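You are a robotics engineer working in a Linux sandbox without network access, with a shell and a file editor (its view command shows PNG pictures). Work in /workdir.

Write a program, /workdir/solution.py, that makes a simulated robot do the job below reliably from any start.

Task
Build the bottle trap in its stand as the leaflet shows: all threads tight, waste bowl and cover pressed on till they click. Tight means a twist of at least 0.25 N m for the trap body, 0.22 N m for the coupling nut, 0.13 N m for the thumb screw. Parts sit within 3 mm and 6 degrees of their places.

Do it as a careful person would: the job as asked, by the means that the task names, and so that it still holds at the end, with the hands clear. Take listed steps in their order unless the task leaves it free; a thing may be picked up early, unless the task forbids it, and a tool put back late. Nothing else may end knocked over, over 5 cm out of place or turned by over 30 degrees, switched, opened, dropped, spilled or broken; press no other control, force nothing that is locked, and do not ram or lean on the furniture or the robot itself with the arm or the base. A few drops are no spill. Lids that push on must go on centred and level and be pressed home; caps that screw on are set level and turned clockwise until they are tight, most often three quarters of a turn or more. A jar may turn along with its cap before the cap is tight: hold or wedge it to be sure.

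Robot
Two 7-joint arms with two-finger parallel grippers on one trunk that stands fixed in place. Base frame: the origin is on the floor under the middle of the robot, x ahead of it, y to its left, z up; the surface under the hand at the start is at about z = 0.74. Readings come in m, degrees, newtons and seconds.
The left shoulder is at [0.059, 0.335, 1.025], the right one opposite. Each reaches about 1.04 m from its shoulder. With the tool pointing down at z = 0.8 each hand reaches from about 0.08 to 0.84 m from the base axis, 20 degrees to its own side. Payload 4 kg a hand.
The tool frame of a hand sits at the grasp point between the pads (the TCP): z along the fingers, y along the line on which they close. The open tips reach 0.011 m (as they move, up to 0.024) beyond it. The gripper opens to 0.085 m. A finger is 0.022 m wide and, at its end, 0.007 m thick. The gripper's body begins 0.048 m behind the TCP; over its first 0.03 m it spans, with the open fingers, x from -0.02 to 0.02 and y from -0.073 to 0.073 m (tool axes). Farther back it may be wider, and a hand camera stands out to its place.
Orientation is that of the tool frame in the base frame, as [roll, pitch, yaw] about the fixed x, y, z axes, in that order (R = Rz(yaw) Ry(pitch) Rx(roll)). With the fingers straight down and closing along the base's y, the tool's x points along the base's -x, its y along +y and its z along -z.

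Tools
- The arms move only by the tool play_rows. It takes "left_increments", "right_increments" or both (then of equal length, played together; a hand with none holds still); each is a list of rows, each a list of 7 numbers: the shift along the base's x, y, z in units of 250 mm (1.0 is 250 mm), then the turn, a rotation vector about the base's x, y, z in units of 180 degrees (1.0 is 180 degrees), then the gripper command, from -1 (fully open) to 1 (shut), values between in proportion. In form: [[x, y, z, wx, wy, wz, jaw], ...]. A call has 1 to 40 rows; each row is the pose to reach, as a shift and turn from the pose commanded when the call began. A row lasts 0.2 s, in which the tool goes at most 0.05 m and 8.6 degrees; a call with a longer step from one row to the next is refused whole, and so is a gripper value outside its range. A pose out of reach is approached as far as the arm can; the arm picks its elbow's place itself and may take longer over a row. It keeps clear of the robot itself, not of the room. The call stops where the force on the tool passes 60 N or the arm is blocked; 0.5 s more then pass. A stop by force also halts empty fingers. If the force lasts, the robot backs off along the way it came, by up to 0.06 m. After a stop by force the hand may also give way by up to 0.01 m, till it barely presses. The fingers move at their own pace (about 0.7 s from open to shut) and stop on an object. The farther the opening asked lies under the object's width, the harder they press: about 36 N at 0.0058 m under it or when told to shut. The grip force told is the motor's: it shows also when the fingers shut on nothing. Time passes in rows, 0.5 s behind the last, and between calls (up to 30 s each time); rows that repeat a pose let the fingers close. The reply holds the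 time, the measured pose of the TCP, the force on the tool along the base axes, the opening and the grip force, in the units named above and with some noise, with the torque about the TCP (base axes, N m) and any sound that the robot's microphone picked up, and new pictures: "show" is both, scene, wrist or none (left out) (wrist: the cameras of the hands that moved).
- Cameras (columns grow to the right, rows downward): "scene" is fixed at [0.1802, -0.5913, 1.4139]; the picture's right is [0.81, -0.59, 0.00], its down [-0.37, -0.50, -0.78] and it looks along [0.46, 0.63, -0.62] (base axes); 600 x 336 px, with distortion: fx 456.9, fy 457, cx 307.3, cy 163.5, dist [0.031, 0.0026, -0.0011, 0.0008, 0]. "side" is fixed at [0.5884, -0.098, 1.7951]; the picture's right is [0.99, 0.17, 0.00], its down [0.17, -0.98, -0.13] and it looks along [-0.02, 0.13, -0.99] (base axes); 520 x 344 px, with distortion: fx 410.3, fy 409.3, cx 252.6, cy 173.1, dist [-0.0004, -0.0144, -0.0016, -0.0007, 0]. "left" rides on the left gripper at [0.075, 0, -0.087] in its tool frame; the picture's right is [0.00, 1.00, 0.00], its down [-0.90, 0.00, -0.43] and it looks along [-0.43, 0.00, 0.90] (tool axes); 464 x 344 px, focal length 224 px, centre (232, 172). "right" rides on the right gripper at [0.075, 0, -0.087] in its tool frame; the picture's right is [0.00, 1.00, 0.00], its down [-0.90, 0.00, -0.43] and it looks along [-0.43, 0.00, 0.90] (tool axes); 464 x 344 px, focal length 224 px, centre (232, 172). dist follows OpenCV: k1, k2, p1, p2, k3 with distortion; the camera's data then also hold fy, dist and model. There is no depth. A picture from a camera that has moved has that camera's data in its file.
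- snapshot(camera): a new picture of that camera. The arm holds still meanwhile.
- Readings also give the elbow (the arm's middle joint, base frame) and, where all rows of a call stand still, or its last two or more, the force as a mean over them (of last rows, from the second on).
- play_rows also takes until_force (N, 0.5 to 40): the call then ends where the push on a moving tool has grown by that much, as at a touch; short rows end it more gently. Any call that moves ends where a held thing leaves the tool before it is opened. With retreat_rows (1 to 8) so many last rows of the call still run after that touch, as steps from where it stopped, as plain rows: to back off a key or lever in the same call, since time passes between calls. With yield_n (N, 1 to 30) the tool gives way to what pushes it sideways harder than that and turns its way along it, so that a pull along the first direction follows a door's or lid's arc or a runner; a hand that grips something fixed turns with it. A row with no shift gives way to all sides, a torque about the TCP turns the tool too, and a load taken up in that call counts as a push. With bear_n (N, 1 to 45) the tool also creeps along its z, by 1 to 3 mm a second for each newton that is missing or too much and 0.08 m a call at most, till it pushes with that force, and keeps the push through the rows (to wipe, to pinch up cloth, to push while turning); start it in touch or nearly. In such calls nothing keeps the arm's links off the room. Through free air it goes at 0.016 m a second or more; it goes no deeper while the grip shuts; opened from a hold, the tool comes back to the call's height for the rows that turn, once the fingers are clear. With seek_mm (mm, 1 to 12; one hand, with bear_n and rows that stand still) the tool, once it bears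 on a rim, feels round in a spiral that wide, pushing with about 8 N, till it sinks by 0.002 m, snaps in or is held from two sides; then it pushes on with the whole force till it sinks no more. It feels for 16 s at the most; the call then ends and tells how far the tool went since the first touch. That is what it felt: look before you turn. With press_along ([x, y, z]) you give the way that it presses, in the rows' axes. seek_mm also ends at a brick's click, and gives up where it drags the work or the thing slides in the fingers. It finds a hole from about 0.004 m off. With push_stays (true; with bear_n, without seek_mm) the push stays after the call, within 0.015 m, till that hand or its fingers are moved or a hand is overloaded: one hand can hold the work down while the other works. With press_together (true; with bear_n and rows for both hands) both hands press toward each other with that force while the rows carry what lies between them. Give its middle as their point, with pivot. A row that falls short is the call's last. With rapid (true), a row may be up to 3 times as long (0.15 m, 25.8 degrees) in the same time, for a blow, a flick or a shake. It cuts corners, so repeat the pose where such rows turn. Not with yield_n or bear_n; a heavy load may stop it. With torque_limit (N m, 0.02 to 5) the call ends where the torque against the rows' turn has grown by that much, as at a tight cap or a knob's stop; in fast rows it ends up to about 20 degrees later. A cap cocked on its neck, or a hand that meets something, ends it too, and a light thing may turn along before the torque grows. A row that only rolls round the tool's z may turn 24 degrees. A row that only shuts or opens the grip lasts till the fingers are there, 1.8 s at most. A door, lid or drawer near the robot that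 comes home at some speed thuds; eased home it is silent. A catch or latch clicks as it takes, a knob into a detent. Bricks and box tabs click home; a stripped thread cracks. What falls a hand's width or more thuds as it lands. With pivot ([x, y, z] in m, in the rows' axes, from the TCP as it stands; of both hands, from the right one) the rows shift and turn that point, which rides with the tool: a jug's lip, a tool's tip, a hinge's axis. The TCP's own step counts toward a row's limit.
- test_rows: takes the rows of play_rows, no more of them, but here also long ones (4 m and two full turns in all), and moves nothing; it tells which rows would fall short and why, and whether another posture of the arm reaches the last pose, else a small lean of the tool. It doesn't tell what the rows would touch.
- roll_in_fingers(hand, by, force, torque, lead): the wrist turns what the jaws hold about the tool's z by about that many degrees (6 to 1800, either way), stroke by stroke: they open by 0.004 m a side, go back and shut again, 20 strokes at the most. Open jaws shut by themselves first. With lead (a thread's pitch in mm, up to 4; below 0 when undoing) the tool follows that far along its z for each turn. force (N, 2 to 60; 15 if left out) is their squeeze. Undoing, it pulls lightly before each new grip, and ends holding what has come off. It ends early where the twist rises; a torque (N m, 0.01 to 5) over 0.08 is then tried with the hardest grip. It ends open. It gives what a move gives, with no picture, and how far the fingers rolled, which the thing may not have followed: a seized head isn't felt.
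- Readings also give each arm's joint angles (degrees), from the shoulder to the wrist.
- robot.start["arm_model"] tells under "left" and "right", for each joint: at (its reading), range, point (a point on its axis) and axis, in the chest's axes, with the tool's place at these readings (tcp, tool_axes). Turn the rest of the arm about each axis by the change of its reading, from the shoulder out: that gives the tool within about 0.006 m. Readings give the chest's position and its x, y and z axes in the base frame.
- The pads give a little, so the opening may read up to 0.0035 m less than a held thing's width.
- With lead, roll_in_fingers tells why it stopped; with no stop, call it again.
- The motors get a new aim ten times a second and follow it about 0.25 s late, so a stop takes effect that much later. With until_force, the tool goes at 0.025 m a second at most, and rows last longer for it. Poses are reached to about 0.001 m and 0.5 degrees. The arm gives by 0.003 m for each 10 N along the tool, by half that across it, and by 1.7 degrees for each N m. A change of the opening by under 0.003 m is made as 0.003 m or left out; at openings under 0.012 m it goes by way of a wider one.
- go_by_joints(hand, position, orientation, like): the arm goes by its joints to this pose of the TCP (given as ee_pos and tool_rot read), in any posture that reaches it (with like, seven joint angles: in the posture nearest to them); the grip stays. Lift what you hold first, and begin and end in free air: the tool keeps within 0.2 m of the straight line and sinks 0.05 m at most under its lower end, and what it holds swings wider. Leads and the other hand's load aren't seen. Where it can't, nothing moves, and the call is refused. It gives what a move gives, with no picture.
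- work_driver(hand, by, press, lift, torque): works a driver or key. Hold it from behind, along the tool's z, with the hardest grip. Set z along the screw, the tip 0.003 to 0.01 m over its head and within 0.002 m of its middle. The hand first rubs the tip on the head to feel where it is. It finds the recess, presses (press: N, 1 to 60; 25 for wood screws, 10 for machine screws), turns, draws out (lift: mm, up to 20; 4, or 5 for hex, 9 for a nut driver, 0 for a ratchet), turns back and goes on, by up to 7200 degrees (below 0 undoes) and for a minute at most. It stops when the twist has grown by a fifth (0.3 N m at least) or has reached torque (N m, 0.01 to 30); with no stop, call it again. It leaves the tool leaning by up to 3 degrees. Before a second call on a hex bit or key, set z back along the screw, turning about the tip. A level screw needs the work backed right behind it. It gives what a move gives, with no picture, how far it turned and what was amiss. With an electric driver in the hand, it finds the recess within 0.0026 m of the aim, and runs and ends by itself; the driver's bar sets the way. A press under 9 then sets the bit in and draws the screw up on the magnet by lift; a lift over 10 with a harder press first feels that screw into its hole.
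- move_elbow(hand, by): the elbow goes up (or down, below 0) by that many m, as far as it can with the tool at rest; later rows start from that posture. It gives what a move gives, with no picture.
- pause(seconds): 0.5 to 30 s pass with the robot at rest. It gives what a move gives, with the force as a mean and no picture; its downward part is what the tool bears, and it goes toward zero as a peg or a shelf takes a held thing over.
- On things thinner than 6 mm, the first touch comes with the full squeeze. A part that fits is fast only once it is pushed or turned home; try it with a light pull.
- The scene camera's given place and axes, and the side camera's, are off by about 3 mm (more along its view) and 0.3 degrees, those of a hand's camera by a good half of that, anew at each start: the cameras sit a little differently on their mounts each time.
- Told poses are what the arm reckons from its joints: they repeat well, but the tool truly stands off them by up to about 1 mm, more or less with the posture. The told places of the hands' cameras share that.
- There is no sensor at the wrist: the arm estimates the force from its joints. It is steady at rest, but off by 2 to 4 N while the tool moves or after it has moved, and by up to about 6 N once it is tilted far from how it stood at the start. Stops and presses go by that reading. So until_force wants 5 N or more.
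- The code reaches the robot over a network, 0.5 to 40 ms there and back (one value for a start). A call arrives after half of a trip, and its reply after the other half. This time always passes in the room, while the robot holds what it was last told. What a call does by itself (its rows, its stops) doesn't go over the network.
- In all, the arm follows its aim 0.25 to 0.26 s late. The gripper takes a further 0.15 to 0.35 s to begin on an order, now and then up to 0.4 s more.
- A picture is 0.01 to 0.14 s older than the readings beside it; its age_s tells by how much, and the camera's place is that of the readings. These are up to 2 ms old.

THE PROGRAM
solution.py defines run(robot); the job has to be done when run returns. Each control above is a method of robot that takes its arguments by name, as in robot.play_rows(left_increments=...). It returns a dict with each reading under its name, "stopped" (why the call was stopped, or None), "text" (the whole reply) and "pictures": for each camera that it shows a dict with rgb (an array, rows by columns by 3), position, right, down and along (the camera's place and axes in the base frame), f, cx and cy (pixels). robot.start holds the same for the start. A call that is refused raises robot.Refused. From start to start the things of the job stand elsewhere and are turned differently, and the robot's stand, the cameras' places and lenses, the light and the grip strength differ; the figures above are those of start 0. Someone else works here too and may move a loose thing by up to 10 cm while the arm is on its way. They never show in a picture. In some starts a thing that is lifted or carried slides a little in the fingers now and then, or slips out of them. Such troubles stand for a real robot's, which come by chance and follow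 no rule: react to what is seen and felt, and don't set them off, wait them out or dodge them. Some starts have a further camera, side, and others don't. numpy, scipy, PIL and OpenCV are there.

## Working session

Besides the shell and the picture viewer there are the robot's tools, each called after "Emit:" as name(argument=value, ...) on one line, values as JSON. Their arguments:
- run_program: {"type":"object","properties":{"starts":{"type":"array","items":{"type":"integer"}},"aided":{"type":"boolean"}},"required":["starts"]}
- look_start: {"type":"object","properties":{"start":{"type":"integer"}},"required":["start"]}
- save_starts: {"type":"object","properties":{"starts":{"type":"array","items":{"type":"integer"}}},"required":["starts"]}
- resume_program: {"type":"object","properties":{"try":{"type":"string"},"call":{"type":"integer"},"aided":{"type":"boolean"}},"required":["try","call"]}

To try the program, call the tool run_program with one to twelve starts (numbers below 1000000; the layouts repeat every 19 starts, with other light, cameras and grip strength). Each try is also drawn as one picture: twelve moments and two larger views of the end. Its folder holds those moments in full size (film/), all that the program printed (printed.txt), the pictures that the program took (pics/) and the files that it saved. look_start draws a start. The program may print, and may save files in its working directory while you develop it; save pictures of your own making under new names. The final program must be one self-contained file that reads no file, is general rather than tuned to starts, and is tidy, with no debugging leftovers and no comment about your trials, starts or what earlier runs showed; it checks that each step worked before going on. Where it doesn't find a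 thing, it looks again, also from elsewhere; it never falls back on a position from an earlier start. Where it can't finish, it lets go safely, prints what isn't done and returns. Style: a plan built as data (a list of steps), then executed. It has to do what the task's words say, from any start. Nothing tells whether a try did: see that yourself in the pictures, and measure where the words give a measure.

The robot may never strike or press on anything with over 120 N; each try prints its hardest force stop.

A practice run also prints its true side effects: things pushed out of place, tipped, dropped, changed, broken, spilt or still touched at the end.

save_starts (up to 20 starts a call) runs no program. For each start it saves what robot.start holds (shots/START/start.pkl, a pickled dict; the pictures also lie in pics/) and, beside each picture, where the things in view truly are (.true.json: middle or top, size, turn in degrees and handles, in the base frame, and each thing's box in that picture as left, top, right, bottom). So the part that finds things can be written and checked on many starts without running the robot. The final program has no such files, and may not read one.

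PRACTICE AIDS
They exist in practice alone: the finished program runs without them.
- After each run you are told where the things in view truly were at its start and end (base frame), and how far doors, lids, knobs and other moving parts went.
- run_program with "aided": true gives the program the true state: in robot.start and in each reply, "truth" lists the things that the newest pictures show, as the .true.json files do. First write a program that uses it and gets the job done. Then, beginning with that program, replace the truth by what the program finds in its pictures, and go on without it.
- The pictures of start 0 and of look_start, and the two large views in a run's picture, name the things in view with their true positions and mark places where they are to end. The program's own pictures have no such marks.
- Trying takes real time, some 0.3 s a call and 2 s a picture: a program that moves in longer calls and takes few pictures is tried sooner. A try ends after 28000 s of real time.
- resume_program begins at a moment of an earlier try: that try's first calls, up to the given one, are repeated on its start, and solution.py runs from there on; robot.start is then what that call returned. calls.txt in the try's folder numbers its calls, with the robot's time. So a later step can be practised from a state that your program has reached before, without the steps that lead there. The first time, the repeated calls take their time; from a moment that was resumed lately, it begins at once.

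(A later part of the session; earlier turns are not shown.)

```bash
cd /workdir && cat src/e_scene.py src/f_arm.py
```

```text
# ---------------------------------------------------------------- finding things

CELL = 2 * MM
CONVINCING, UPSIDE_DOWN_DOUBT, LEANING_DOUBT = 0.36, 0.13, 0.03
LEVEL, ASKEW = (6, 6, 0.5, 0.3, 0.3, 12), (6, 6, 5, 10, 10, 12)


def evidence(views, colour, points):
    """From -0.5 to 0.5, how well the views agree that there is something of this colour at each point."""
    total, count = 0.0, 0.5
    for view in views:
        at = view.pixels(view.project(points))
        total, count = total + (view.share(colour)[at] - 0.5) * view.free[at], count + view.free[at]
    return np.float32(total / count)


def footprint(points, cell):
    """A filter that answers to the ground covered by the points, with other colours round it."""
    half = int(np.linalg.norm(points[:, :2], axis=1).max() / cell) + 7
    covered = np.zeros((2 * half + 1,) * 2, np.uint8)
    covered[tuple(np.round(points[:, :2] / cell).astype(int).T + half)] = 1
    covered = cv2.morphologyEx(covered, cv2.MORPH_CLOSE, np.ones((3, 3), np.uint8))
    distance = ndimage.distance_transform_edt(~ndimage.binary_fill_holes(covered))
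    border = (distance > 2) & (distance < 7)
    return np.float32(covered / covered.sum() - 0.6 * border / border.sum())


def likely_poses(item, rest, views, ground, count, step=12):
    """The poses on the ground, a grid of points, at which the item's colour fills its footprint best."""
    rest = shift(*-apply(rest, item.shape.middle)[:2]) @ rest
    cloud = apply(rest, item.shape.cloud)
    found = evidence(views, item.colour, ground + EZ * np.median(cloud[:, 2]))
    yaws = np.arange(0, (item.period if abs(rest[2, 2]) > 0.99 else 360) or 1, step)
    cell = ground[1, 0, 0] - ground[0, 0, 0]
    answers = np.array([cv2.filter2D(found, -1, footprint(cloud @ turn(EZ, yaw).T, cell)) for yaw in yaws])
    best, poses = answers.max(0), []
    for _ in range(count):
        at = np.unravel_index(best.argmax(), best.shape)
        if best[at] < 0.4 * answers.max():
            break
        poses.append(frame(turn(EZ, yaws[answers[:, at[0], at[1]].argmax()]), ground[at]) @ rest)
        best[np.linalg.norm(ground - ground[at], axis=2) < 30 * MM] = -1
    return poses


def best_views(views, item, pose, others=(), count=4):
    """The views that show most of the item, and largest."""
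    shown = [view.shown(item, pose, others) for view in views]
    worth = [share ** 2 / np.linalg.norm(view.eye - pose[:3, 3]) for view, share in zip(views, shown)]
    return [views[i] for i in np.argsort(worth)[::-1][:count] if shown[i] > 0.2]


def agreement(item, pose, views, others=(), moves=np.zeros((1, 3))):
    """From 0 to 1, how well the views bear out the item at the pose, after each of the moves."""
    total, weight = np.zeros(len(moves)), 0.05
    for view in views:
        score, shown = view.agreement(item, pose, others, moves)
        total, weight = total + score * shown, weight + shown
    return total / weight


def track(item, pose, views, others=(), reach=8 * MM, slack=LEVEL):
    """Looks for the item on the level near a pose; returns how convincing the find is, and its pose."""
    views = best_views(views, item, pose, others)
    moves = level_moves(reach, CELL)
    pose = shift(*moves[agreement(item, pose, views, others, moves).argmax()]) @ pose
    pose = fit(item.shape, pose, views, slack, others)
    return agreement(item, pose, views, others)[0], pose


def ground_grid(centre, half_size, cell=CELL):
    x, y = (np.arange(middle - half, middle + half, cell) for middle, half in zip(centre[:2], half_size))
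    return np.stack(np.broadcast_arrays(x[:, None], y, centre[2]), -1)


def find_slab(item, views, ground):
    """Finds the board or the stand, whichever way round it lies; returns how convincing the find is, and its pose."""
    pose = likely_poses(item, np.eye(4), views, ground, 1, step=3)[0]
    yaw = wrap(heading(pose[:3, 0]), 180)
    return max((track(item, frame(turn(EZ, yaw + extra), pose[:3, 3]), views, (), 24 * MM, (8, 8, 1, 0.1, 0.1, 3))
                for extra in range(0, int(item.period), 180)), key=lambda find: find[0])


def is_upright(item, pose):
    return (abs(pose[2, 2]) if item.is_ring else pose[2, 2]) > 0.75


def keyed(pose, views, others=()):
    """The cup's pose, turned about its axis to where the views show the edges of its hexagon foot."""
    barrel, foot = (Shape(solid) for solid in CUP.shape.solids)
    turns, scores = [frame(turn(EZ, spin)) for spin in np.arange(CUP.period)], 0
    for view in views:
        centred = fit(barrel, pose, [view], (2, 2, 0.3, 0.3, 0.3, 0.3), others)
        scores += np.array([view.clarity(foot, centred @ spin, [(barrel, centred), *others])[0] for spin in turns])
    return pose @ turns[ndimage.gaussian_filter1d(scores, 2, mode="wrap").argmax()]


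def shared_out(items, finds):
    """The finds, best first, led by those that give each item a spot of its own with the best scores in all."""
    finds, spots, best = sorted(finds, key=lambda find: -find[0]), [], {}
    for find in finds:
        _, pose, item, _ = find
        middle = apply(pose, item.shape.middle)[:2]
        spot = next((i for i, other in enumerate(spots) if np.linalg.norm(other - middle) < 20 * MM), len(spots))
        spots += [middle] * (spot == len(spots))
        best.setdefault((items.index(item), spot), find)
    table = np.zeros((len(items), len(spots)))
    for at, find in best.items():
        table[at] = max(find[0] - CONVINCING, 0)
    chosen = [best[at] for at in zip(*optimize.linear_sum_assignment(-table)) if table[at]]
    return sorted(chosen, key=lambda find: -find[0]) + finds


class Scene:
    """Where the board, the stand and the parts are, and which parts are built in."""

    def __init__(self, board, stand):
        self.board, self.stand = board, stand
        self.poses, self.scores, self.built, self.fallen, self.reliefs = {}, {}, [], set(), {}
        self.grid = ground_grid(board[:3, 3], (0.45, 0.6))
        self.backdrop = np.zeros(self.grid.shape[:2])

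    def floor(self, points):
        """The height of the table, the board or the stand's plate under each point."""
        height = np.full(np.shape(points)[:-1], self.board[2, 3] - BOARD_THICKNESS)
        for item, pose in ((BOARD, self.board), (STAND, self.stand)):
            slab = item.shape.solids[0]
            over = np.all(np.abs(apply(inverse(pose), points)[..., :2]) < slab.high[:2], -1)
            height = np.where(over, pose[2, 3] + slab.high[2], height)
        return height

    def clearance(self, item, pose):
        """How far the item at this pose is above the floor, or a ring above the rails; below 0 if it is sunk in."""
        points = apply(pose, item.shape.cloud)
        on_rails = FIXTURES.contains(apply(inverse(self.board), points) * (1, 1, 0) + EZ * RAIL_HEIGHT / 2)
        return np.min(points[:, 2] - self.floor(points) - RAIL_HEIGHT * on_rails * item.is_ring)

    def cells(self, points):
        index = np.round((points[..., :2] - self.grid[0, 0, :2]) / CELL).astype(int)
        return tuple(np.moveaxis(np.clip(index, 0, np.array(self.grid.shape[:2]) - 1), -1, 0))

    def others(self, *without):
        return [(item.shape, pose) for item, pose in self.poses.items() if item not in without]

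    def move_tower(self, stand):
        """Moves the stand on the level, with all that is built in it."""
        stand = frame(turn(EZ, heading(stand[:3, 0])), (*stand[:2, 3], self.stand[2, 3]))
        for item in self.built:
            self.poses[item] = stand @ inverse(self.stand) @ self.poses[item]
        self.stand = stand

    def on_tower(self, pose):
        """Whether something at this pose is in the stand or over it."""
        offset = pose[:3, 3] - self.stand[:3, 3]
        return bool(np.linalg.norm(offset[:2]) < 25 * MM and offset[2] > 15 * MM)

    def relief(self, *without):
        key = [pose.tobytes() for pose in (self.stand, *(pose for _, pose in self.others(*without)))]
        if self.reliefs.get(without, [None])[0] != key:
            self.reliefs = {**dict(list(self.reliefs.items())[-1:]), without: (key, Relief(self, without))}
        return self.reliefs[without][1]

    def top(self):
        """The height of the highest part."""
        return max([apply(pose, shape.cloud)[:, 2].max() for shape, pose in self.others()] + [self.board[2, 3] + 0.04])

    def clashes(self, item, pose):
        """Whether the item at this pose would share its room with another loose part."""
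        inner = apply(pose, item.shape.samples)
        for other, place in self.poses.items():
            local = apply(inverse(place), inner)
            inside = np.all((local > other.shape.cloud.min(0)) & (local < other.shape.cloud.max(0)), 1)
            if other is not item and inside.mean() > 0.3:
                return True
        return False

    def leaning(self, item, pose, views):
        """The best find near a pose for a part that has fallen and may lean on something, or lie on it."""
        views, others, options = best_views(views, item, pose), self.others(), []
        moves = np.array(list(itertools.product(range(-12, 13, 3), range(-12, 13, 3), (0, 4, 8)))) * MM
        for tilt, side in [(0, 0), *itertools.product((10, 22, 36, 52), range(0, 360, 40))]:
            tilted = turned_about(pose, apply(pose, item.shape.middle), turn(turn(EZ, side)[:, 0], tilt))
            points = apply(tilted, item.shape.cloud)
            tilted = shift(z=self.floor(points).min() - points[:, 2].min()) @ tilted
            tried = moves if tilt else np.concatenate([moves + EZ * height * MM for height in range(0, 60, 12)])
            scores = agreement(item, tilted, views, others, tried)
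            options.append((scores.max(), shift(*tried[scores.argmax()]) @ tilted))
        best = sorted(options, key=lambda option: -option[0])[:3]
        return max((track(item, pose, views, others, 2 * MM, ASKEW) for _, pose in best), key=lambda find: find[0])

    def spun(self, item, pose, views):
        """The pose, turned about the item's own axis to where the views bear it out best."""
        others = self.others()
        views = best_views(views, item, pose, others, 6)
        if item is CUP:
            return keyed(pose, views, others)
        return max((pose @ frame(turn(EZ, spin)) for spin in range(0, 360, 10)),
                   key=lambda option: agreement(item, option, views, others)[0] + 10 * min(self.clearance(item, option), 0))

    def search(self, items, views, margin=0.12):
        """Searches the board, and the table within the margin of it, for the items; returns those not found."""
        corners = apply(self.board, [(x, y, 0) for x in (-1, 1) for y in (-1, 1)] * np.r_[BOARD_HALF_SIZE, 0])
        ground = ground_grid(self.board[:3, 3], np.ptp(corners, axis=0) / 2 + margin)
        ground[..., 2] = self.floor(ground)
        for item in items:
            self.poses.pop(item, None)
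        finds = []
        for item in items:
            rivals, own = sum(other.colour in kin_of(item.colour) for other in PARTS), []
            for rest in item.rests:
                slack = ASKEW if item is BODY and abs(rest[2, 2]) < 0.99 else LEVEL
                for pose in likely_poses(item, rest, views, ground, rivals + 3):
                    if not self.clashes(item, pose):
                        score, pose = track(item, pose, views, self.others(), slack=slack)
                        afloat = abs(self.clearance(item, pose)) > 4 * MM
                        own.append((score - 2 * LEANING_DOUBT * afloat, pose, item, slack))
            own.sort(key=lambda find: -find[0])
            if own and own[0][0] < max(0.9 * self.scores.get(item, 0), CONVINCING):
                leaning = [self.leaning(item, find[1], views) for find in own[:3]]
                own += [(score - LEANING_DOUBT, pose, item, ASKEW) for score, pose in leaning]
            finds += [(score - UPSIDE_DOWN_DOUBT * (item not in self.fallen and pose[2, 2] < -0.9), pose, *rest)
                      for score, pose, *rest in own]
        for score, pose, item, slack in shared_out(items, finds):
            least = max(CONVINCING, 0.7 * self.scores.get(item, 0))
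            if score > least and item not in self.poses and not self.clashes(item, pose):
                if item.period:
                    slack = slack[:5] + (0.3,) if item is CUP else slack
                    score, pose = track(item, self.spun(item, pose, views), views, self.others(), slack=slack)
                self.poses[item] = pose
                self.scores.setdefault(item, score)
        return [item for item in items if item not in self.poses]

    def map_backdrop(self, views):
        """Takes whatever hides the table behind the board for a slope like that of the propped leaflet."""
        table = self.grid - EZ * BOARD_THICKNESS
        bare = np.zeros(table.shape[:2], np.float32)
        for view in views:
            at = view.pixels(view.project(table))
            bare = np.maximum(bare, (view.share("table") + view.share("board"))[at] * view.free[at])
        for shape, pose in self.others():
            bare[self.cells(apply(pose, shape.cloud))] = 1
        hidden = cv2.morphologyEx(np.uint8(bare < 0.5), cv2.MORPH_OPEN, np.ones((12, 12), np.uint8))
        behind = apply(inverse(self.board), table)[..., 0] * np.sign(self.board[0, 0]) - BOARD_HALF_SIZE[0]
        self.backdrop = hidden * (behind > 0) * (table[..., 2] + np.minimum(0.01 + 1.6 * behind, 0.26))


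class Relief:
    """The heights of all that stands on the table, widened by a few margins."""

    MARGINS = (12 * MM, 8 * MM, 4 * MM)

    def __init__(self, scene, without=()):
        self.cells = scene.cells
        heights = np.float32(np.maximum(scene.floor(scene.grid), scene.backdrop))
        for shape, pose in [(FIXTURES, scene.board), (STAND.shape, scene.stand)] + scene.others(*without):
            points = apply(pose, shape.cloud)
            np.maximum.at(heights, self.cells(points), points[:, 2])
        discs = [cv2.getStructuringElement(cv2.MORPH_ELLIPSE, (2 * round(m / CELL) + 1,) * 2) for m in self.MARGINS]
        self.heights = [cv2.dilate(heights, disc) for disc in discs]

    def room(self, points):
        """The widest margin with which the points can be lowered to where they are, or 0."""
        at, height = self.cells(points), points[:, 2]
        for margin, heights in zip(self.MARGINS, self.heights):
            if np.all(height - np.minimum(height - height.min(), margin) / 2 > heights[at] + 0.1 * MM):
                return margin
        return 0.0

    def lack(self, points):
        """How far the points have to rise to be well clear."""
        return np.max(self.heights[0][self.cells(points)] - points[:, 2]) + self.MARGINS[0]
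# ---------------------------------------------------------------- arms

class Trouble(Exception):
    """Something did not go as planned; the step may be tried again."""


class Arm:
    """One arm: its readings, a model of its reach with the elbow up, and its moves."""

    ROLL_LIMIT, BEND_RANGE = 150.0, (28.0, 112.0)

    def __init__(self, robot, side):
        self.robot, self.side = robot, side
        start, model = robot.start, robot.start["arm_model"][side]
        chest = frame(np.transpose(start["chest axes"]), start["chest position"])
        joints = apply(chest, [model["point"][i] for i in (1, 3, 5)] + [model["tcp"]])
        self.shoulder, self.outward = joints[0], np.sign(joints[0][1])
        self.upper, self.fore, self.hand = np.linalg.norm(np.diff(joints, axis=0), axis=1)
        self.longest = self.upper + self.fore - 8 * MM
        self.roll_sign = np.sign(np.dot(model["axis"][6], model["tool_axes"][2]))
        self.correction, self.mount, self.tint = np.zeros(3), np.eye(4), None
        self.held, self.in_hand, self.held_width, self.clicked = None, None, 0.0, False
        self.read(start)
        self.aim, self.opening = self.pose, FULL_OPENING

    def read(self, reply):
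        value = {key[len(self.side) + 1:]: np.array(v) for key, v in reply.items() if key.startswith(self.side)}
        rot = Rotation.from_euler("xyz", value["tool_rot"], degrees=True).as_matrix()
        self.pose = frame(rot, value["ee_pos"] + self.correction)
        self.force, self.torque, self.joints = value["force"], value["ft_torque"], value["joint angles"]
        self.width, self.squeeze, self.elbow = float(value["width"]), float(value["grasp_force"]), value["elbow"]
        heard = " ".join(line for line in reply.get("text", "").splitlines() if line.startswith("heard"))
        self.clicked |= "snap" in heard or "click" in heard
        self.reply = reply

    def correct(self, offset):
        """Takes it that the hand truly stands this far from where it was thought to."""
        self.correction = self.correction + offset
        self.pose, self.aim = shift(*offset) @ self.pose, shift(*offset) @ self.aim

    def rest(self):
        self.read(self.robot.pause(seconds=0.5))

    def look(self):
        self.rest()
        picture = self.robot.snapshot(camera=self.side)["pictures"][self.side]
        picture = {**picture, "position": picture["position"] + self.correction}
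        return View(picture, self.pose, self.width, self.mount, self.tint)

    @property
    def load(self):
        """The pose of the held part."""
        return self.pose @ self.in_hand

    def cloud(self):
        """Points on the hand and on what it holds, in the tool's frame."""
        held = [apply(self.in_hand, self.held.shape.cloud[::3])] if self.held else []
        return np.concatenate([hand_cloud(self.held_width if self.held else self.opening), *held])

    def posture(self, pose):
        """Distance from shoulder to wrist, and the wrist's bend and roll, at this pose."""
        axis = pose[:3, 2]
        span = pose[:3, 3] - self.hand * axis - self.shoulder
        stretch, along = np.linalg.norm(span), unit(span)
        foot = min((self.upper ** 2 - self.fore ** 2 + stretch ** 2) / (2 * stretch), self.upper)
        forearm = span - foot * along - np.sqrt(self.upper ** 2 - foot ** 2) * unit(EZ - along[2] * along)
        return stretch, angle_between(forearm, axis), -heading(forearm @ pose[:3, :2])

    def effort(self, pose):
        """How awkward the pose is for this arm; infinite if it is out of reach."""
        stretch, bend, roll = self.posture(pose)
        if not (0.36 < stretch <= self.longest and abs(roll) < self.ROLL_LIMIT
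                and self.BEND_RANGE[0] < bend < self.BEND_RANGE[1]):
            return np.inf
        return (roll / 120) ** 4 + 3 * stretch + 12 * max(0.0, stretch - self.longest + 0.05)

    def rolled(self, pose, roll):
        """The pose, brought within reach and with the wrist rolled this far from its middle."""
        pose = self.leaned(pose)
        return pose @ frame(turn(EZ, roll - self.posture(pose)[2]))

    def leaned(self, pose, pivot=None):
        """The pose, leaned about the pivot by as little as brings it within reach."""
        pivot = pose[:3, 3] if pivot is None else pivot
        hinge = unit(np.cross(pivot - self.shoulder, EZ))
        for _ in range(40):
            excess = self.posture(pose)[0] - self.longest
            if excess <= 0:
                break
            pose = turned_about(pose, pivot, turn(hinge, np.degrees(excess / self.hand) + 0.02))
        return pose

    def rows(self, start, poses):
        jaw, spin = 1 - 2 * self.opening / FULL_OPENING, np.zeros(3)
        for pose in poses:
            short = rotation_vector(pose[:3, :3] @ start[:3, :3].T)
            spin = min(short, short - 360 * unit(short), key=lambda option: np.linalg.norm(option - spin))
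            yield [*((pose[:3, 3] - start[:3, 3]) / 0.25).tolist(), *(spin / 180).tolist(), float(jaw)]

    def play(self, poses, **options):
        """Goes through the poses, one a row; returns why it stopped early, or None."""
        for first in range(0, len(poses), 36):
            batch = poses[first:first + 36]
            self.read(self.robot.play_rows(**{self.side + "_increments": list(self.rows(self.aim, batch))}, **options))
            stopped = self.reply["stopped"]
            self.aim = self.pose if stopped else batch[-1]
            if stopped:
                return stopped
        return None

    def follow(self, poses):
        """Goes through the poses in free air and checks that the hand arrives with what it holds."""
        while poses:
            batch, poses = poses[:15], poses[15:]
            stopped = self.play(batch)
            if stopped and "left the tool" in stopped and not self.held:
                nearest = np.argmin([np.dot(gap(self.pose, pose), (200, 1)) for pose in batch])
                poses = self.line(self.aim, batch[nearest]) + batch[nearest + 1:] + poses
                continue
            distance, angle = gap(self.pose, self.aim)
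            if distance > 1.5 * MM or angle > 1:
                self.aim = self.pose
            if stopped or distance > 6 * MM or angle > 3:
                raise Trouble(f"the {self.side} hand did not arrive ({stopped or 'it fell short'})")
            if len(batch) > 4:
                self.raise_elbow()

    def raise_elbow(self):
        """Rolling the wrist swings the elbow aside; this brings it back up."""
        along = unit(self.pose[:3, 3] - self.hand * self.pose[:3, 2] - self.shoulder)
        if angle_between(np.cross(along, self.elbow - self.shoulder), np.cross(along, EZ)) > 18:
            self.read(self.robot.move_elbow(hand=self.side, by=0.25))

    def line(self, start, end, step=0.04):
        distance, angle = gap(start, end)
        count = int(np.ceil(max(distance / step, angle / 8, 1)))
        return [blend(start, end, (i + 1) / count) for i in range(count)]

    def swing(self, start, end):
        """A straight path on which the wrist rolls the way that keeps it off its stop."""
        now = self.roll_sign * self.joints[6]
        first, last = now + wrap(self.posture(start)[2] - now), self.posture(end)[2]
        level = start.copy()
        level[:3, 3] = end[:3, 3]
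        hinge = np.cross(start[:3, 2], end[:3, 2])
        level[:3, :3] = turn(unit(hinge), angle_between(start[:3, 2], end[:3, 2])) @ start[:3, :3]
        count, path = int(max(gap(start, level)[0] / 0.04, (gap(start, level)[1] + abs(last - first)) / 7.5)) + 1, []
        for share in np.arange(1, count) / count:
            pose = self.leaned(blend(start, level, share))
            path.append(pose @ frame(turn(EZ, first + share * (last - first) - self.posture(pose)[2])))
        return [pose for a, b in zip([start] + path, path + [end]) for pose in self.line(a, b, 0.048)]

    def move(self, goal, step=0.04):
        self.follow(self.line(self.aim, goal, step))

    def settle(self, goal):
        """Goes to a pose near by and corrects what is left by the readings."""
        self.move(goal)
        for _ in range(6):
            distance, angle = gap(self.pose, goal)
            if distance < 0.35 * MM and angle < 0.25:
                break
            self.aim = blend(goal, self.pose, 0.5)
            self.play([goal])

    def feel(self, goal, force=7.0, step=2.5 * MM):
        """Goes slowly toward the goal; returns whether it met something on the way."""
        stopped = self.play(self.line(self.aim, goal, step), until_force=force)
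        if stopped and "left the tool" in stopped:
            if self.held:
                raise Trouble(f"the {self.held.name} has left the fingers")
            return self.feel(goal, force, step)
        return bool(stopped)

    def roll(self, degrees, step, **options):
        """Rolls the tool round its own axis; returns why it stopped early, or None."""
        angles = np.linspace(0, degrees, int(np.ceil(abs(degrees) / step)) + 1)[1:]
        return self.play([self.aim @ frame(turn(EZ, angle)) for angle in angles], **options)

    def rise(self, height, step=0.04):
        self.move(self.leaned(shift(z=height) @ self.aim), step)

    def set_opening(self, opening):
        self.opening = float(np.clip(opening, 0, FULL_OPENING))
        return self.play([self.aim])

    def grip(self, item, width):
        self.set_opening(0)
        self.held_width = width
        if abs(self.width - width) > 4 * MM:
            raise Trouble(f"the fingers missed the {item.name}")

    def holds(self):
        return self.held is not None and abs(self.width - self.held_width) < 4.5 * MM
```

```bash
cd /workdir && cat src/g_job.py
```

```text
# ---------------------------------------------------------------- handling

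FITTING_PITCHES = (0, 3, -3, 6, -6, 9, -9, 13, -13, 18, -18, 25, -25)
RAISING_PITCHES = (40, -40, 50, -50, 60, -60, 70, -70)
CARRYING_PITCHES = (90, -90, 75, -75, 105, -105, 60, -60, 120, -120, 45, -45)
CAMERA_DIP = -0.5        # the camera's side of the hand may not point down more than this beside the tower
SPINS = np.arange(0, 360, 15)
SLIDES = np.array(list(itertools.product(range(-10, 11), [0], range(-6, 13)))) * MM
NUDGES = [np.eye(4), shift(x=MM), shift(x=-MM), shift(y=MM), shift(y=-MM)]
KEY_NUDGES = [frame(turn(EZ, spin)) for spin in (3, -3, 7, -7)]


class TowerMoved(Trouble):
    """The stand is not where it was last seen."""


@dataclass(frozen=True)
class Way:
    """How a part can be taken to a goal, and how awkward that is."""

    cost: float
    hand: Arm
    grasp: Grasp
    goal: np.ndarray


class Handler:
    """Both arms and what they know: looking, travelling, picking up and putting down."""

    def __init__(self, robot):
        self.hands = [Arm(robot, side) for side in ("left", "right")]
        self.scene, self.last_seen, self.used_grips = None, {}, []

    # -- getting about

    def above(self, hand, pose, relief, ceiling):
        """The pose, moved up or down so that the hand and its load just pass over everything."""
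        for _ in range(2):
            points = apply(pose, hand.cloud())
            pose = hand.leaned(shift(z=max(ceiling - points[:, 2].min(), relief.lack(points))) @ pose)
        return pose

    def travel(self, hand, goal, down=True):
        """Goes up, across to above the goal and, unless told not to, straight to it."""
        relief, ceiling = self.scene.relief(), self.scene.top() + 20 * MM
        start, end = (self.above(hand, pose, relief, ceiling) for pose in (hand.aim, goal))
        start = start if start[2, 3] > hand.aim[2, 3] else hand.aim
        end = end if end[2, 3] > goal[2, 3] or not down else hand.leaned(goal)
        path = [max(pose, self.above(hand, pose, relief, ceiling), key=lambda option: option[2, 3])
                for pose in hand.swing(start, end)]
        path = [hand.aim, start, *path] + [hand.leaned(goal)] * down
        hand.follow([pose for a, b in zip(path, path[1:]) if max(gap(a, b)) > 1e-4 for pose in hand.line(a, b, 0.048)])

    def park(self, hand):
        spot = np.array([0.37, 0.45 * hand.outward, 1.1])
        if np.linalg.norm(hand.aim[:3, 3] - spot) > 0.02:
            self.travel(hand, hand.rolled(frame(DOWN, spot), np.clip(hand.posture(hand.aim)[2], -100, 100)))

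    def other(self, hand):
        return self.hands[hand is self.hands[0]]

    # -- looking

    def look_round(self, hand, point):
        """Takes pictures to four sides from high above a point."""
        self.park(self.other(hand))
        pose = frame(DOWN, (point[0], point[1], max(self.scene.board[2, 3] + 0.21, self.scene.top() + 0.04)))
        views = []
        for roll in np.array([135, 45, -45, -135]) * np.copysign(1, hand.posture(hand.aim)[2]):
            self.travel(hand, hand.rolled(pose, roll))
            views.append(hand.look())
        return views

    def find_board(self):
        """Finds the board and the stand from high up; returns each hand's pictures."""
        views = {hand: [] for hand in self.hands}
        level = TABLE_HEIGHT + BOARD_THICKNESS
        for x, y, yaw in ((0.54, 0.2, 0), (0.46, 0.28, 25), (0.6, 0.2, 180)):
            for hand in self.hands:
                goal = frame(tool_rotation(yaw * hand.outward), (x, y * hand.outward, level + 0.36))
                hand.follow(hand.swing(hand.aim, hand.leaned(goal)))
                views[hand].append(hand.look())
            seen = sum(views.values(), [])
            board_score, board = find_slab(BOARD, seen, ground_grid((0.6, 0, level), (0.4, 0.6), 5 * MM))
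            stand_score, stand = find_slab(STAND, seen, ground_grid(board[:3, 3], (0.25, 0.4), 4 * MM))
            if board_score > 0.3 and stand_score > 0.5:
                board[2, 3] = stand[2, 3] = level
                self.scene = Scene(board, stand)
                self.scene.poses[PIPE] = stand
                return views
        raise Trouble("the board and the stand are not to be seen")

    def survey(self):
        """Finds everything, and on the way how each camera sits and how high each hand truly is."""
        views, found = self.find_board(), {}
        for hand in self.hands:
            views[hand] += self.look_round(hand, self.scene.board[:3, 3] + 0.19 * hand.outward * EY)
            hand.tint = np.median([view.tint for view in views[hand]], 0)
            found[hand] = self.scene.board, self.scene.stand
            for _ in range(2):
                hand.mount, found[hand] = calibrate(views[hand], list(zip((FIXTURES, STAND.shape), found[hand])), hand.mount)
        board, stand = (blend(*pair, 0.5) for pair in zip(*found.values()))
        for hand in self.hands:
            offset = (stand - found[hand][1])[:3, 3] * (1, 1, 0)
            hand.correct(offset)
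            for view in views[hand]:
                view.move(offset)
        self.scene, seen = Scene(board, stand), sum(views.values(), [])
        missing = self.scene.search(PARTS, seen)
        self.scene.map_backdrop(seen)
        if missing:
            self.search(missing)
        for hand in self.hands[::-1]:
            self.feel_board(hand, views[hand][-1])

    def feel_board(self, hand, view):
        """Touches a bare spot of the board, which tells the height of the finger tips."""
        hand.opening = 0.03
        relief, level = self.scene.relief(), self.scene.board[2, 3] + tip_reach(hand.opening)
        spots = self.spots(self.scene.board[:3, 3] + 0.15 * hand.outward * EY)
        poses = (frame(tool_rotation(yaw), (*spot[:2], level + MM)) for spot in spots for yaw in (90, -90, 0, 180))
        pose = next((pose for pose in poses
                     if hand.effort(pose) < 3 and relief.room(apply(pose, hand.cloud())) > 10 * MM), None)
        if pose is None:
            raise Trouble("there is no bare spot on the board")
        self.park(self.other(hand))
        self.travel(hand, shift(z=0.02) @ pose)
        if not hand.feel(shift(z=-0.015) @ pose, 6, 1.5 * MM) or abs(hand.pose[2, 3] - level) > 8 * MM:
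            raise Trouble("the board is not where it was seen")
        error = hand.pose[2, 3] - level
        hand.correct(-error * EZ)
        hand.mount = inverse(view.told) @ shift(z=error) @ view.told @ hand.mount
        hand.rise(0.03)

    def search(self, items):
        """Looks for parts: round where they were last, then over the whole board and beside it."""
        middle = self.scene.board[:3, 3]
        self.last_seen.update({item: self.scene.poses[item] for item in items if item in self.scene.poses})
        points = [self.last_seen[item][:3, 3] for item in items if item in self.last_seen][:1]
        points += [middle + (x, y * side, 0) for x, y in ((0, 0.19), (0.06, 0.33)) for side in (1, -1)]
        views = []
        for point in points:
            views += self.look_round(min(self.hands, key=lambda hand: np.linalg.norm(hand.shoulder - point)), point)
            items = self.scene.search(items, views, margin=0.2)
            if not items:
                return
        raise Trouble("not to be seen: " + ", ".join(item.name for item in items))

    def confirm(self, view, item, neighbours=True):
        """Checks that the part, and those round it, are still where they were, as far as a new picture shows them."""
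        scene, lost = self.scene, []
        for part, pose in scene.poses.items():
            near = neighbours and part not in scene.built and np.linalg.norm((pose - scene.poses[item])[:3, 3]) < 0.2
            others = scene.others(part)
            if (near or part is item) and view.shown(part, pose, others) > (0.3 if part is item else 0.8):
                score, found = track(part, pose, [view], others, 6 * MM, (6, 6, 0.5, 0.3, 0.3, 0.3 if part is CUP else 3))
                if score < 0.62 * scene.scores[part]:
                    lost.append(part)
                elif part is item:
                    scene.poses[item] = found
        if lost:
            self.search(lost)
            for part in lost:
                scene.scores[part] *= 0.85 if gap(scene.poses[part], self.last_seen[part])[0] < 4 * MM else 1
            raise Trouble("moved: " + ", ".join(part.name for part in lost))

    # -- choosing a grip

    def spots(self, near):
        """Points all over the board, the nearest first."""
        spots = apply(self.scene.board, ground_grid((0, 0, 0), BOARD_HALF_SIZE - 0.035, 0.0275).reshape(-1, 3))
        return sorted(spots, key=lambda spot: np.linalg.norm(spot - near))

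    def grasps(self, item, pose, anyhow=False):
        """Ways to hold the part at this pose with the fingers closing on the level: for fitting it, or just anyhow."""
        width, grip = item.width * MM, item.grip * MM
        down = heading(-pose[2, :3]) if pose[2, 2] < 0.999 else 0
        spins = [spin for spin in down + SPINS if abs(pose[2, :3] @ turn(EZ, spin)[:, 1]) < 0.1]
        if item.wall:
            return [replace(pinch(width, grip, spin, pitch, side * item.wall * MM), cost=0.4 * abs(pitch))
                    for pitch in FITTING_PITCHES[:9] for spin in spins for side in (1, -1)]
        if is_upright(item, pose):
            to_rails = wrap(heading(pose[:3, 1]) + np.array(spins) - heading(self.scene.board[:3, 0]), 180)
            across_rails = item.is_ring * (np.abs(to_rails) > 38)
            return [replace(clasp(width, grip, spin, pitch), cost=0.15 * abs(pitch) + 6 * across)
                    for pitch in FITTING_PITCHES for spin, across in zip(spins, across_rails)]
        holds = [(width, grip - item.proud * MM, 0), (width, grip, 0.5)]
        if anyhow:
            holds += [(item.span(height, height + 0.022) * MM, height, 20 * abs(height + 0.011 - item.height / 2))
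                      for height in np.arange(-4 * MM, item.height - 12 * MM, 5 * MM)]
        grasps = []
        for width, height, cost in holds:
            middle = apply(pose, EZ * (height + PAD_HALF_WIDTH))
            deepest = middle[2] - self.scene.floor(middle) - 2 * MM
            grasps += [replace(clasp(width, height, down + 180 * (pitch < 0), pitch, deepest),
                               cost=cost + 0.03 * abs(abs(pitch) - (90 if anyhow else 45)))
                       for pitch in (CARRYING_PITCHES if anyhow else RAISING_PITCHES)]
        return grasps

    def choose(self, item, pose, goals, lift=0.0, anyhow=False):
        """The handiest way to take the part from the pose to one of the goals and the lift above it, or None."""
        scene = self.scene
        at_part, at_goal = (scene.relief(item, *scene.built * scene.on_tower(place)) for place in (pose, goals[0]))

        def crowding(relief, place, grasp):
            room = relief.room(apply(place @ grasp.tool, hand_cloud(grasp.opening)))
            return 0.25 * (relief.MARGINS[0] - room) / MM if room else np.inf

        def repeats(hand, grasp):
            return sum(part is item and user is hand and gap(used.tool, grasp.tool)[1] < 20
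                       for part, user, used in self.used_grips)

        options = [(grasp.cost + hand.effort(pose @ grasp.tool) + repeats(hand, grasp), hand, grasp)
                   for grasp in self.grasps(item, pose, anyhow) for hand in self.hands]
        if scene.on_tower(goals[0]):
            options = [option for option in options if option[2].tool[2, 0] > CAMERA_DIP]
        best, least = None, np.inf
        for cost, hand, grasp in sorted(options, key=lambda option: option[0]):
            if cost >= least:
                break
            cost += crowding(at_part, pose, grasp)
            if cost >= least or item.shape.contains(apply(grasp.tool, hand_cloud(grasp.width + JAW_ROOM / 2))).any():
                continue
            efforts = [max(hand.effort(shift(z=height) @ goal @ grasp.tool) for height in (0, lift)) for goal in goals]
            for index in np.argsort(efforts)[:40]:
                total = cost + efforts[index]
                total += crowding(at_goal, goals[index], grasp) if total < least else 0
                if total < least:
                    best, least = Way(total, hand, grasp, goals[index]), total
        return best

    # -- picking up and putting down

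    def pick(self, item, way):
        """Goes to the part, looks again, grips it and lifts it."""
        scene, hand, grasp = self.scene, way.hand, way.grasp
        self.used_grips.append((item, hand, grasp))
        self.park(self.other(hand))
        hand.opening = grasp.opening
        self.travel(hand, scene.poses[item] @ grasp.tool, down=False)
        self.confirm(hand.look(), item)
        tool = scene.poses[item] @ grasp.tool
        hover = apply(scene.poses[item], item.shape.cloud)[:, 2].max() + 20 * MM - apply(tool, hand.cloud())[:, 2].min()
        hand.move(hand.leaned(shift(z=hover) @ tool))
        self.confirm(hand.look(), item, neighbours=False)
        tool = scene.poses[item] @ grasp.tool
        hand.settle(hand.leaned(shift(z=hover - 15 * MM) @ tool))
        if hand.feel(tool, step=4 * MM) and hand.pose[2, 3] > tool[2, 3] + MM:
            raise Trouble(f"the fingers met something beside the {item.name}")
        hand.settle(tool)
        self.last_seen[item] = scene.poses.pop(item)
        hand.grip(item, grasp.width)
        in_hand, middle = inverse(hand.pose) @ self.last_seen[item], EZ * apply(grasp.tool, EZ * tip_reach(grasp.width))[2]
        in_hand[1, 3] += apply(inverse(grasp.tool), middle)[1] - apply(in_hand, middle)[1]
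        hand.held, hand.in_hand = item, in_hand
        hand.rise(0.03, 0.01)

    def check_held(self, hand, view):
        """Measures how the part sits in the fingers."""
        item = hand.held
        if not hand.holds():
            raise Trouble(f"the {item.name} has left the fingers")
        pose, axes = view.tool @ hand.in_hand, view.tool[:3, :3]
        tips = apply(view.tool, EZ * tip_reach(hand.width))
        snug = (0.7, 1, 0.5, 4, 1, 0.5) if item.wall else (1.5, 1, 0.3, 0.3, 0.4, 0.3)
        firm = fit(item.shape, pose, [view], snug, axes=axes, centre=tips)
        finds = [(agreement(item, firm, [view])[0] + 0.05, firm)]
        tilts = (0,) if item is SCREW else (0, 4, -4, 9, -9, 16, -16)
        for tilt, droop in itertools.product(tilts, (0, 4, -4) if item.wall else (0,)):
            tilted = turned_about(pose, tips, turn(axes[:, 1], tilt) @ turn(axes[:, 0], droop))
            scores = agreement(item, tilted, [view], (), SLIDES @ axes.T) - 4 * np.linalg.norm(SLIDES, axis=1)
            slide = SLIDES[scores.argmax()]
            slid = fit(item.shape, shift(*(axes @ slide)) @ tilted, [view], (1, 1, 1, snug[3], 1 if tilt else 0.4, 1),
                       radius=2.5, axes=axes, centre=tips)
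            finds.append((agreement(item, slid, [view])[0] - 4 * np.linalg.norm(slide) - 0.004 * abs(tilt), slid))
        pose = max(finds, key=lambda find: find[0])[1]
        hand.in_hand = inverse(view.tool) @ (keyed(pose, [view]) if item is CUP else pose)

    def withdraw(self, hand):
        """Opens the fingers a little and lifts them clear."""
        if hand.force[2] > 4:
            hand.play([shift(z=0.3 * MM) @ hand.pose])
        if hand.opening < hand.width - MM or hand.width < MM:
            hand.set_opening(hand.width + JAW_ROOM)
        lack = self.scene.relief().lack(apply(hand.aim, hand.cloud()))
        if lack > 0:
            hand.rise(lack + 10 * MM, 0.02)

    def let_go(self, hand, pose=None):
        """Opens the fingers and lifts them over the part, which stays at the pose."""
        self.scene.poses[hand.held] = self.last_seen[hand.held] = hand.load if pose is None else pose
        hand.held = None
        self.withdraw(hand)

    def put_down(self, hand, goal):
        """Sets the held part down at the goal."""
        self.travel(hand, goal @ inverse(hand.in_hand), down=False)
        self.check_held(hand, hand.look())
        tool = goal @ inverse(hand.in_hand)
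        hand.move(hand.leaned(shift(z=12 * MM) @ tool))
        hand.feel(shift(z=-4 * MM) @ tool, 6, 1.5 * MM)
        self.let_go(hand, goal)

    def put_away(self, hand):
        """Finds a place for the held part and sets it down there, the way up that it came."""
        item, relief, cloud = hand.held, self.scene.relief(), hand_cloud(hand.held_width + JAW_ROOM)

        def cost(place):
            tool = place @ inverse(hand.in_hand)
            return hand.effort(tool) - relief.room(apply(tool, cloud)) / MM

        near = self.scene.board[:3, 3] + 0.2 * hand.outward * EY
        self.put_down(hand, min(itertools.islice(self.free_places(item, self.last_seen[item], near), 150), key=cost))

    def free_places(self, item, pose, near):
        """Poses on the board at which the part has room when it is this way up, the nearest to a point first."""
        relief, rest = self.scene.relief(item), frame(pose[:3, :3])
        rest = shift(*-apply(rest, item.shape.middle)[:2], -apply(rest, item.shape.cloud)[:, 2].min()) @ rest
        for spot in self.spots(near):
            for spin in SPINS[::2]:
                place = frame(turn(EZ, spin), spot) @ rest
                points = apply(place, item.shape.samples)
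                if relief.room(points + 2 * MM * EZ) > 10 * MM and self.scene.floor(points).min() > spot[2] - MM:
                    yield place

    def relocate(self, item, drawback, upright=False):
        """Carries a part to a free place with a small drawback, or stands it up there; returns whether it could."""
        pose = self.scene.poses[item]
        places = self.free_places(item, np.eye(4) if upright else pose, pose[:3, 3])
        places = ((drawback(place), place) for place in places)
        places = sorted(itertools.islice((pair for pair in places if pair[0] < np.inf), 80), key=lambda pair: pair[0])
        for first in range(0, len(places), 10):
            way = self.choose(item, pose, [place for _, place in places[first:first + 10]], anyhow=True)
            if way:
                self.pick(item, way)
                self.put_down(way.hand, way.goal)
                self.search([item])
                return True
        return False

    def thread_in(self, hand, goal, rim, find_base, press_on=4 * MM):
        """Takes the held part through a rim at this height to the goal, given in a frame that the camera finds."""
        for nudges in (NUDGES[:1], NUDGES[:1], KEY_NUDGES * (hand.held is CUP) + NUDGES[1:]):
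            place = self.line_up(hand, goal, rim, find_base)
            if self.lower(hand, place, rim, nudges, press_on):
                return frame(turn(EZ, heading(hand.load[:3, 0])), place[:3, 3])
        raise Trouble(f"the {hand.held.name} does not go in")

    def lower(self, hand, place, rim, nudges, press_on=4 * MM):
        """Lowers the held part by feel, with each nudge in turn; returns whether it got to its place."""
        home = place[2, 3] + min(2.5 * MM, (rim - place[2, 3]) / 2)
        for nudge in nudges:
            tool = place @ nudge @ inverse(hand.in_hand)
            hand.settle(hand.leaned(shift(z=rim + 2.5 * MM - place[2, 3]) @ tool))
            hand.feel(shift(z=-press_on) @ tool, step=2 * MM)
            if hand.load[2, 3] < home:
                return True
            hand.rise(rim + 3 * MM - hand.load[2, 3], 0.01)
        return False

    def line_up(self, hand, goal, rim, find_base):
        """Looks at the held part and at the rim from beside it, then brings the part over the rim."""
        def hover(base):
            return shift(z=rim + 8 * MM - (base @ goal)[2, 3]) @ base @ goal @ inverse(hand.in_hand)

        over = hover(find_base())
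        aside = shift(*(-55 * MM * unit(over[:3, 0] * (1, 1, 0)))) @ over
        lack = max(self.scene.relief(*self.scene.built).lack(apply(aside, hand.cloud())), 4 * MM)
        if gap(hand.aim, over)[0] < 0.02:
            hand.move(hand.leaned(shift(z=lack) @ over))
            hand.move(hand.leaned(shift(z=lack) @ aside))
        else:
            self.travel(hand, shift(z=lack) @ aside)
        view = hand.look()
        self.check_held(hand, view)
        base = find_base([view], [(hand.held.shape, view.tool @ hand.in_hand)])
        hand.move(hand.leaned(shift(z=lack) @ hover(base)))
        hand.move(hand.leaned(hover(base)))
        return base @ goal
```

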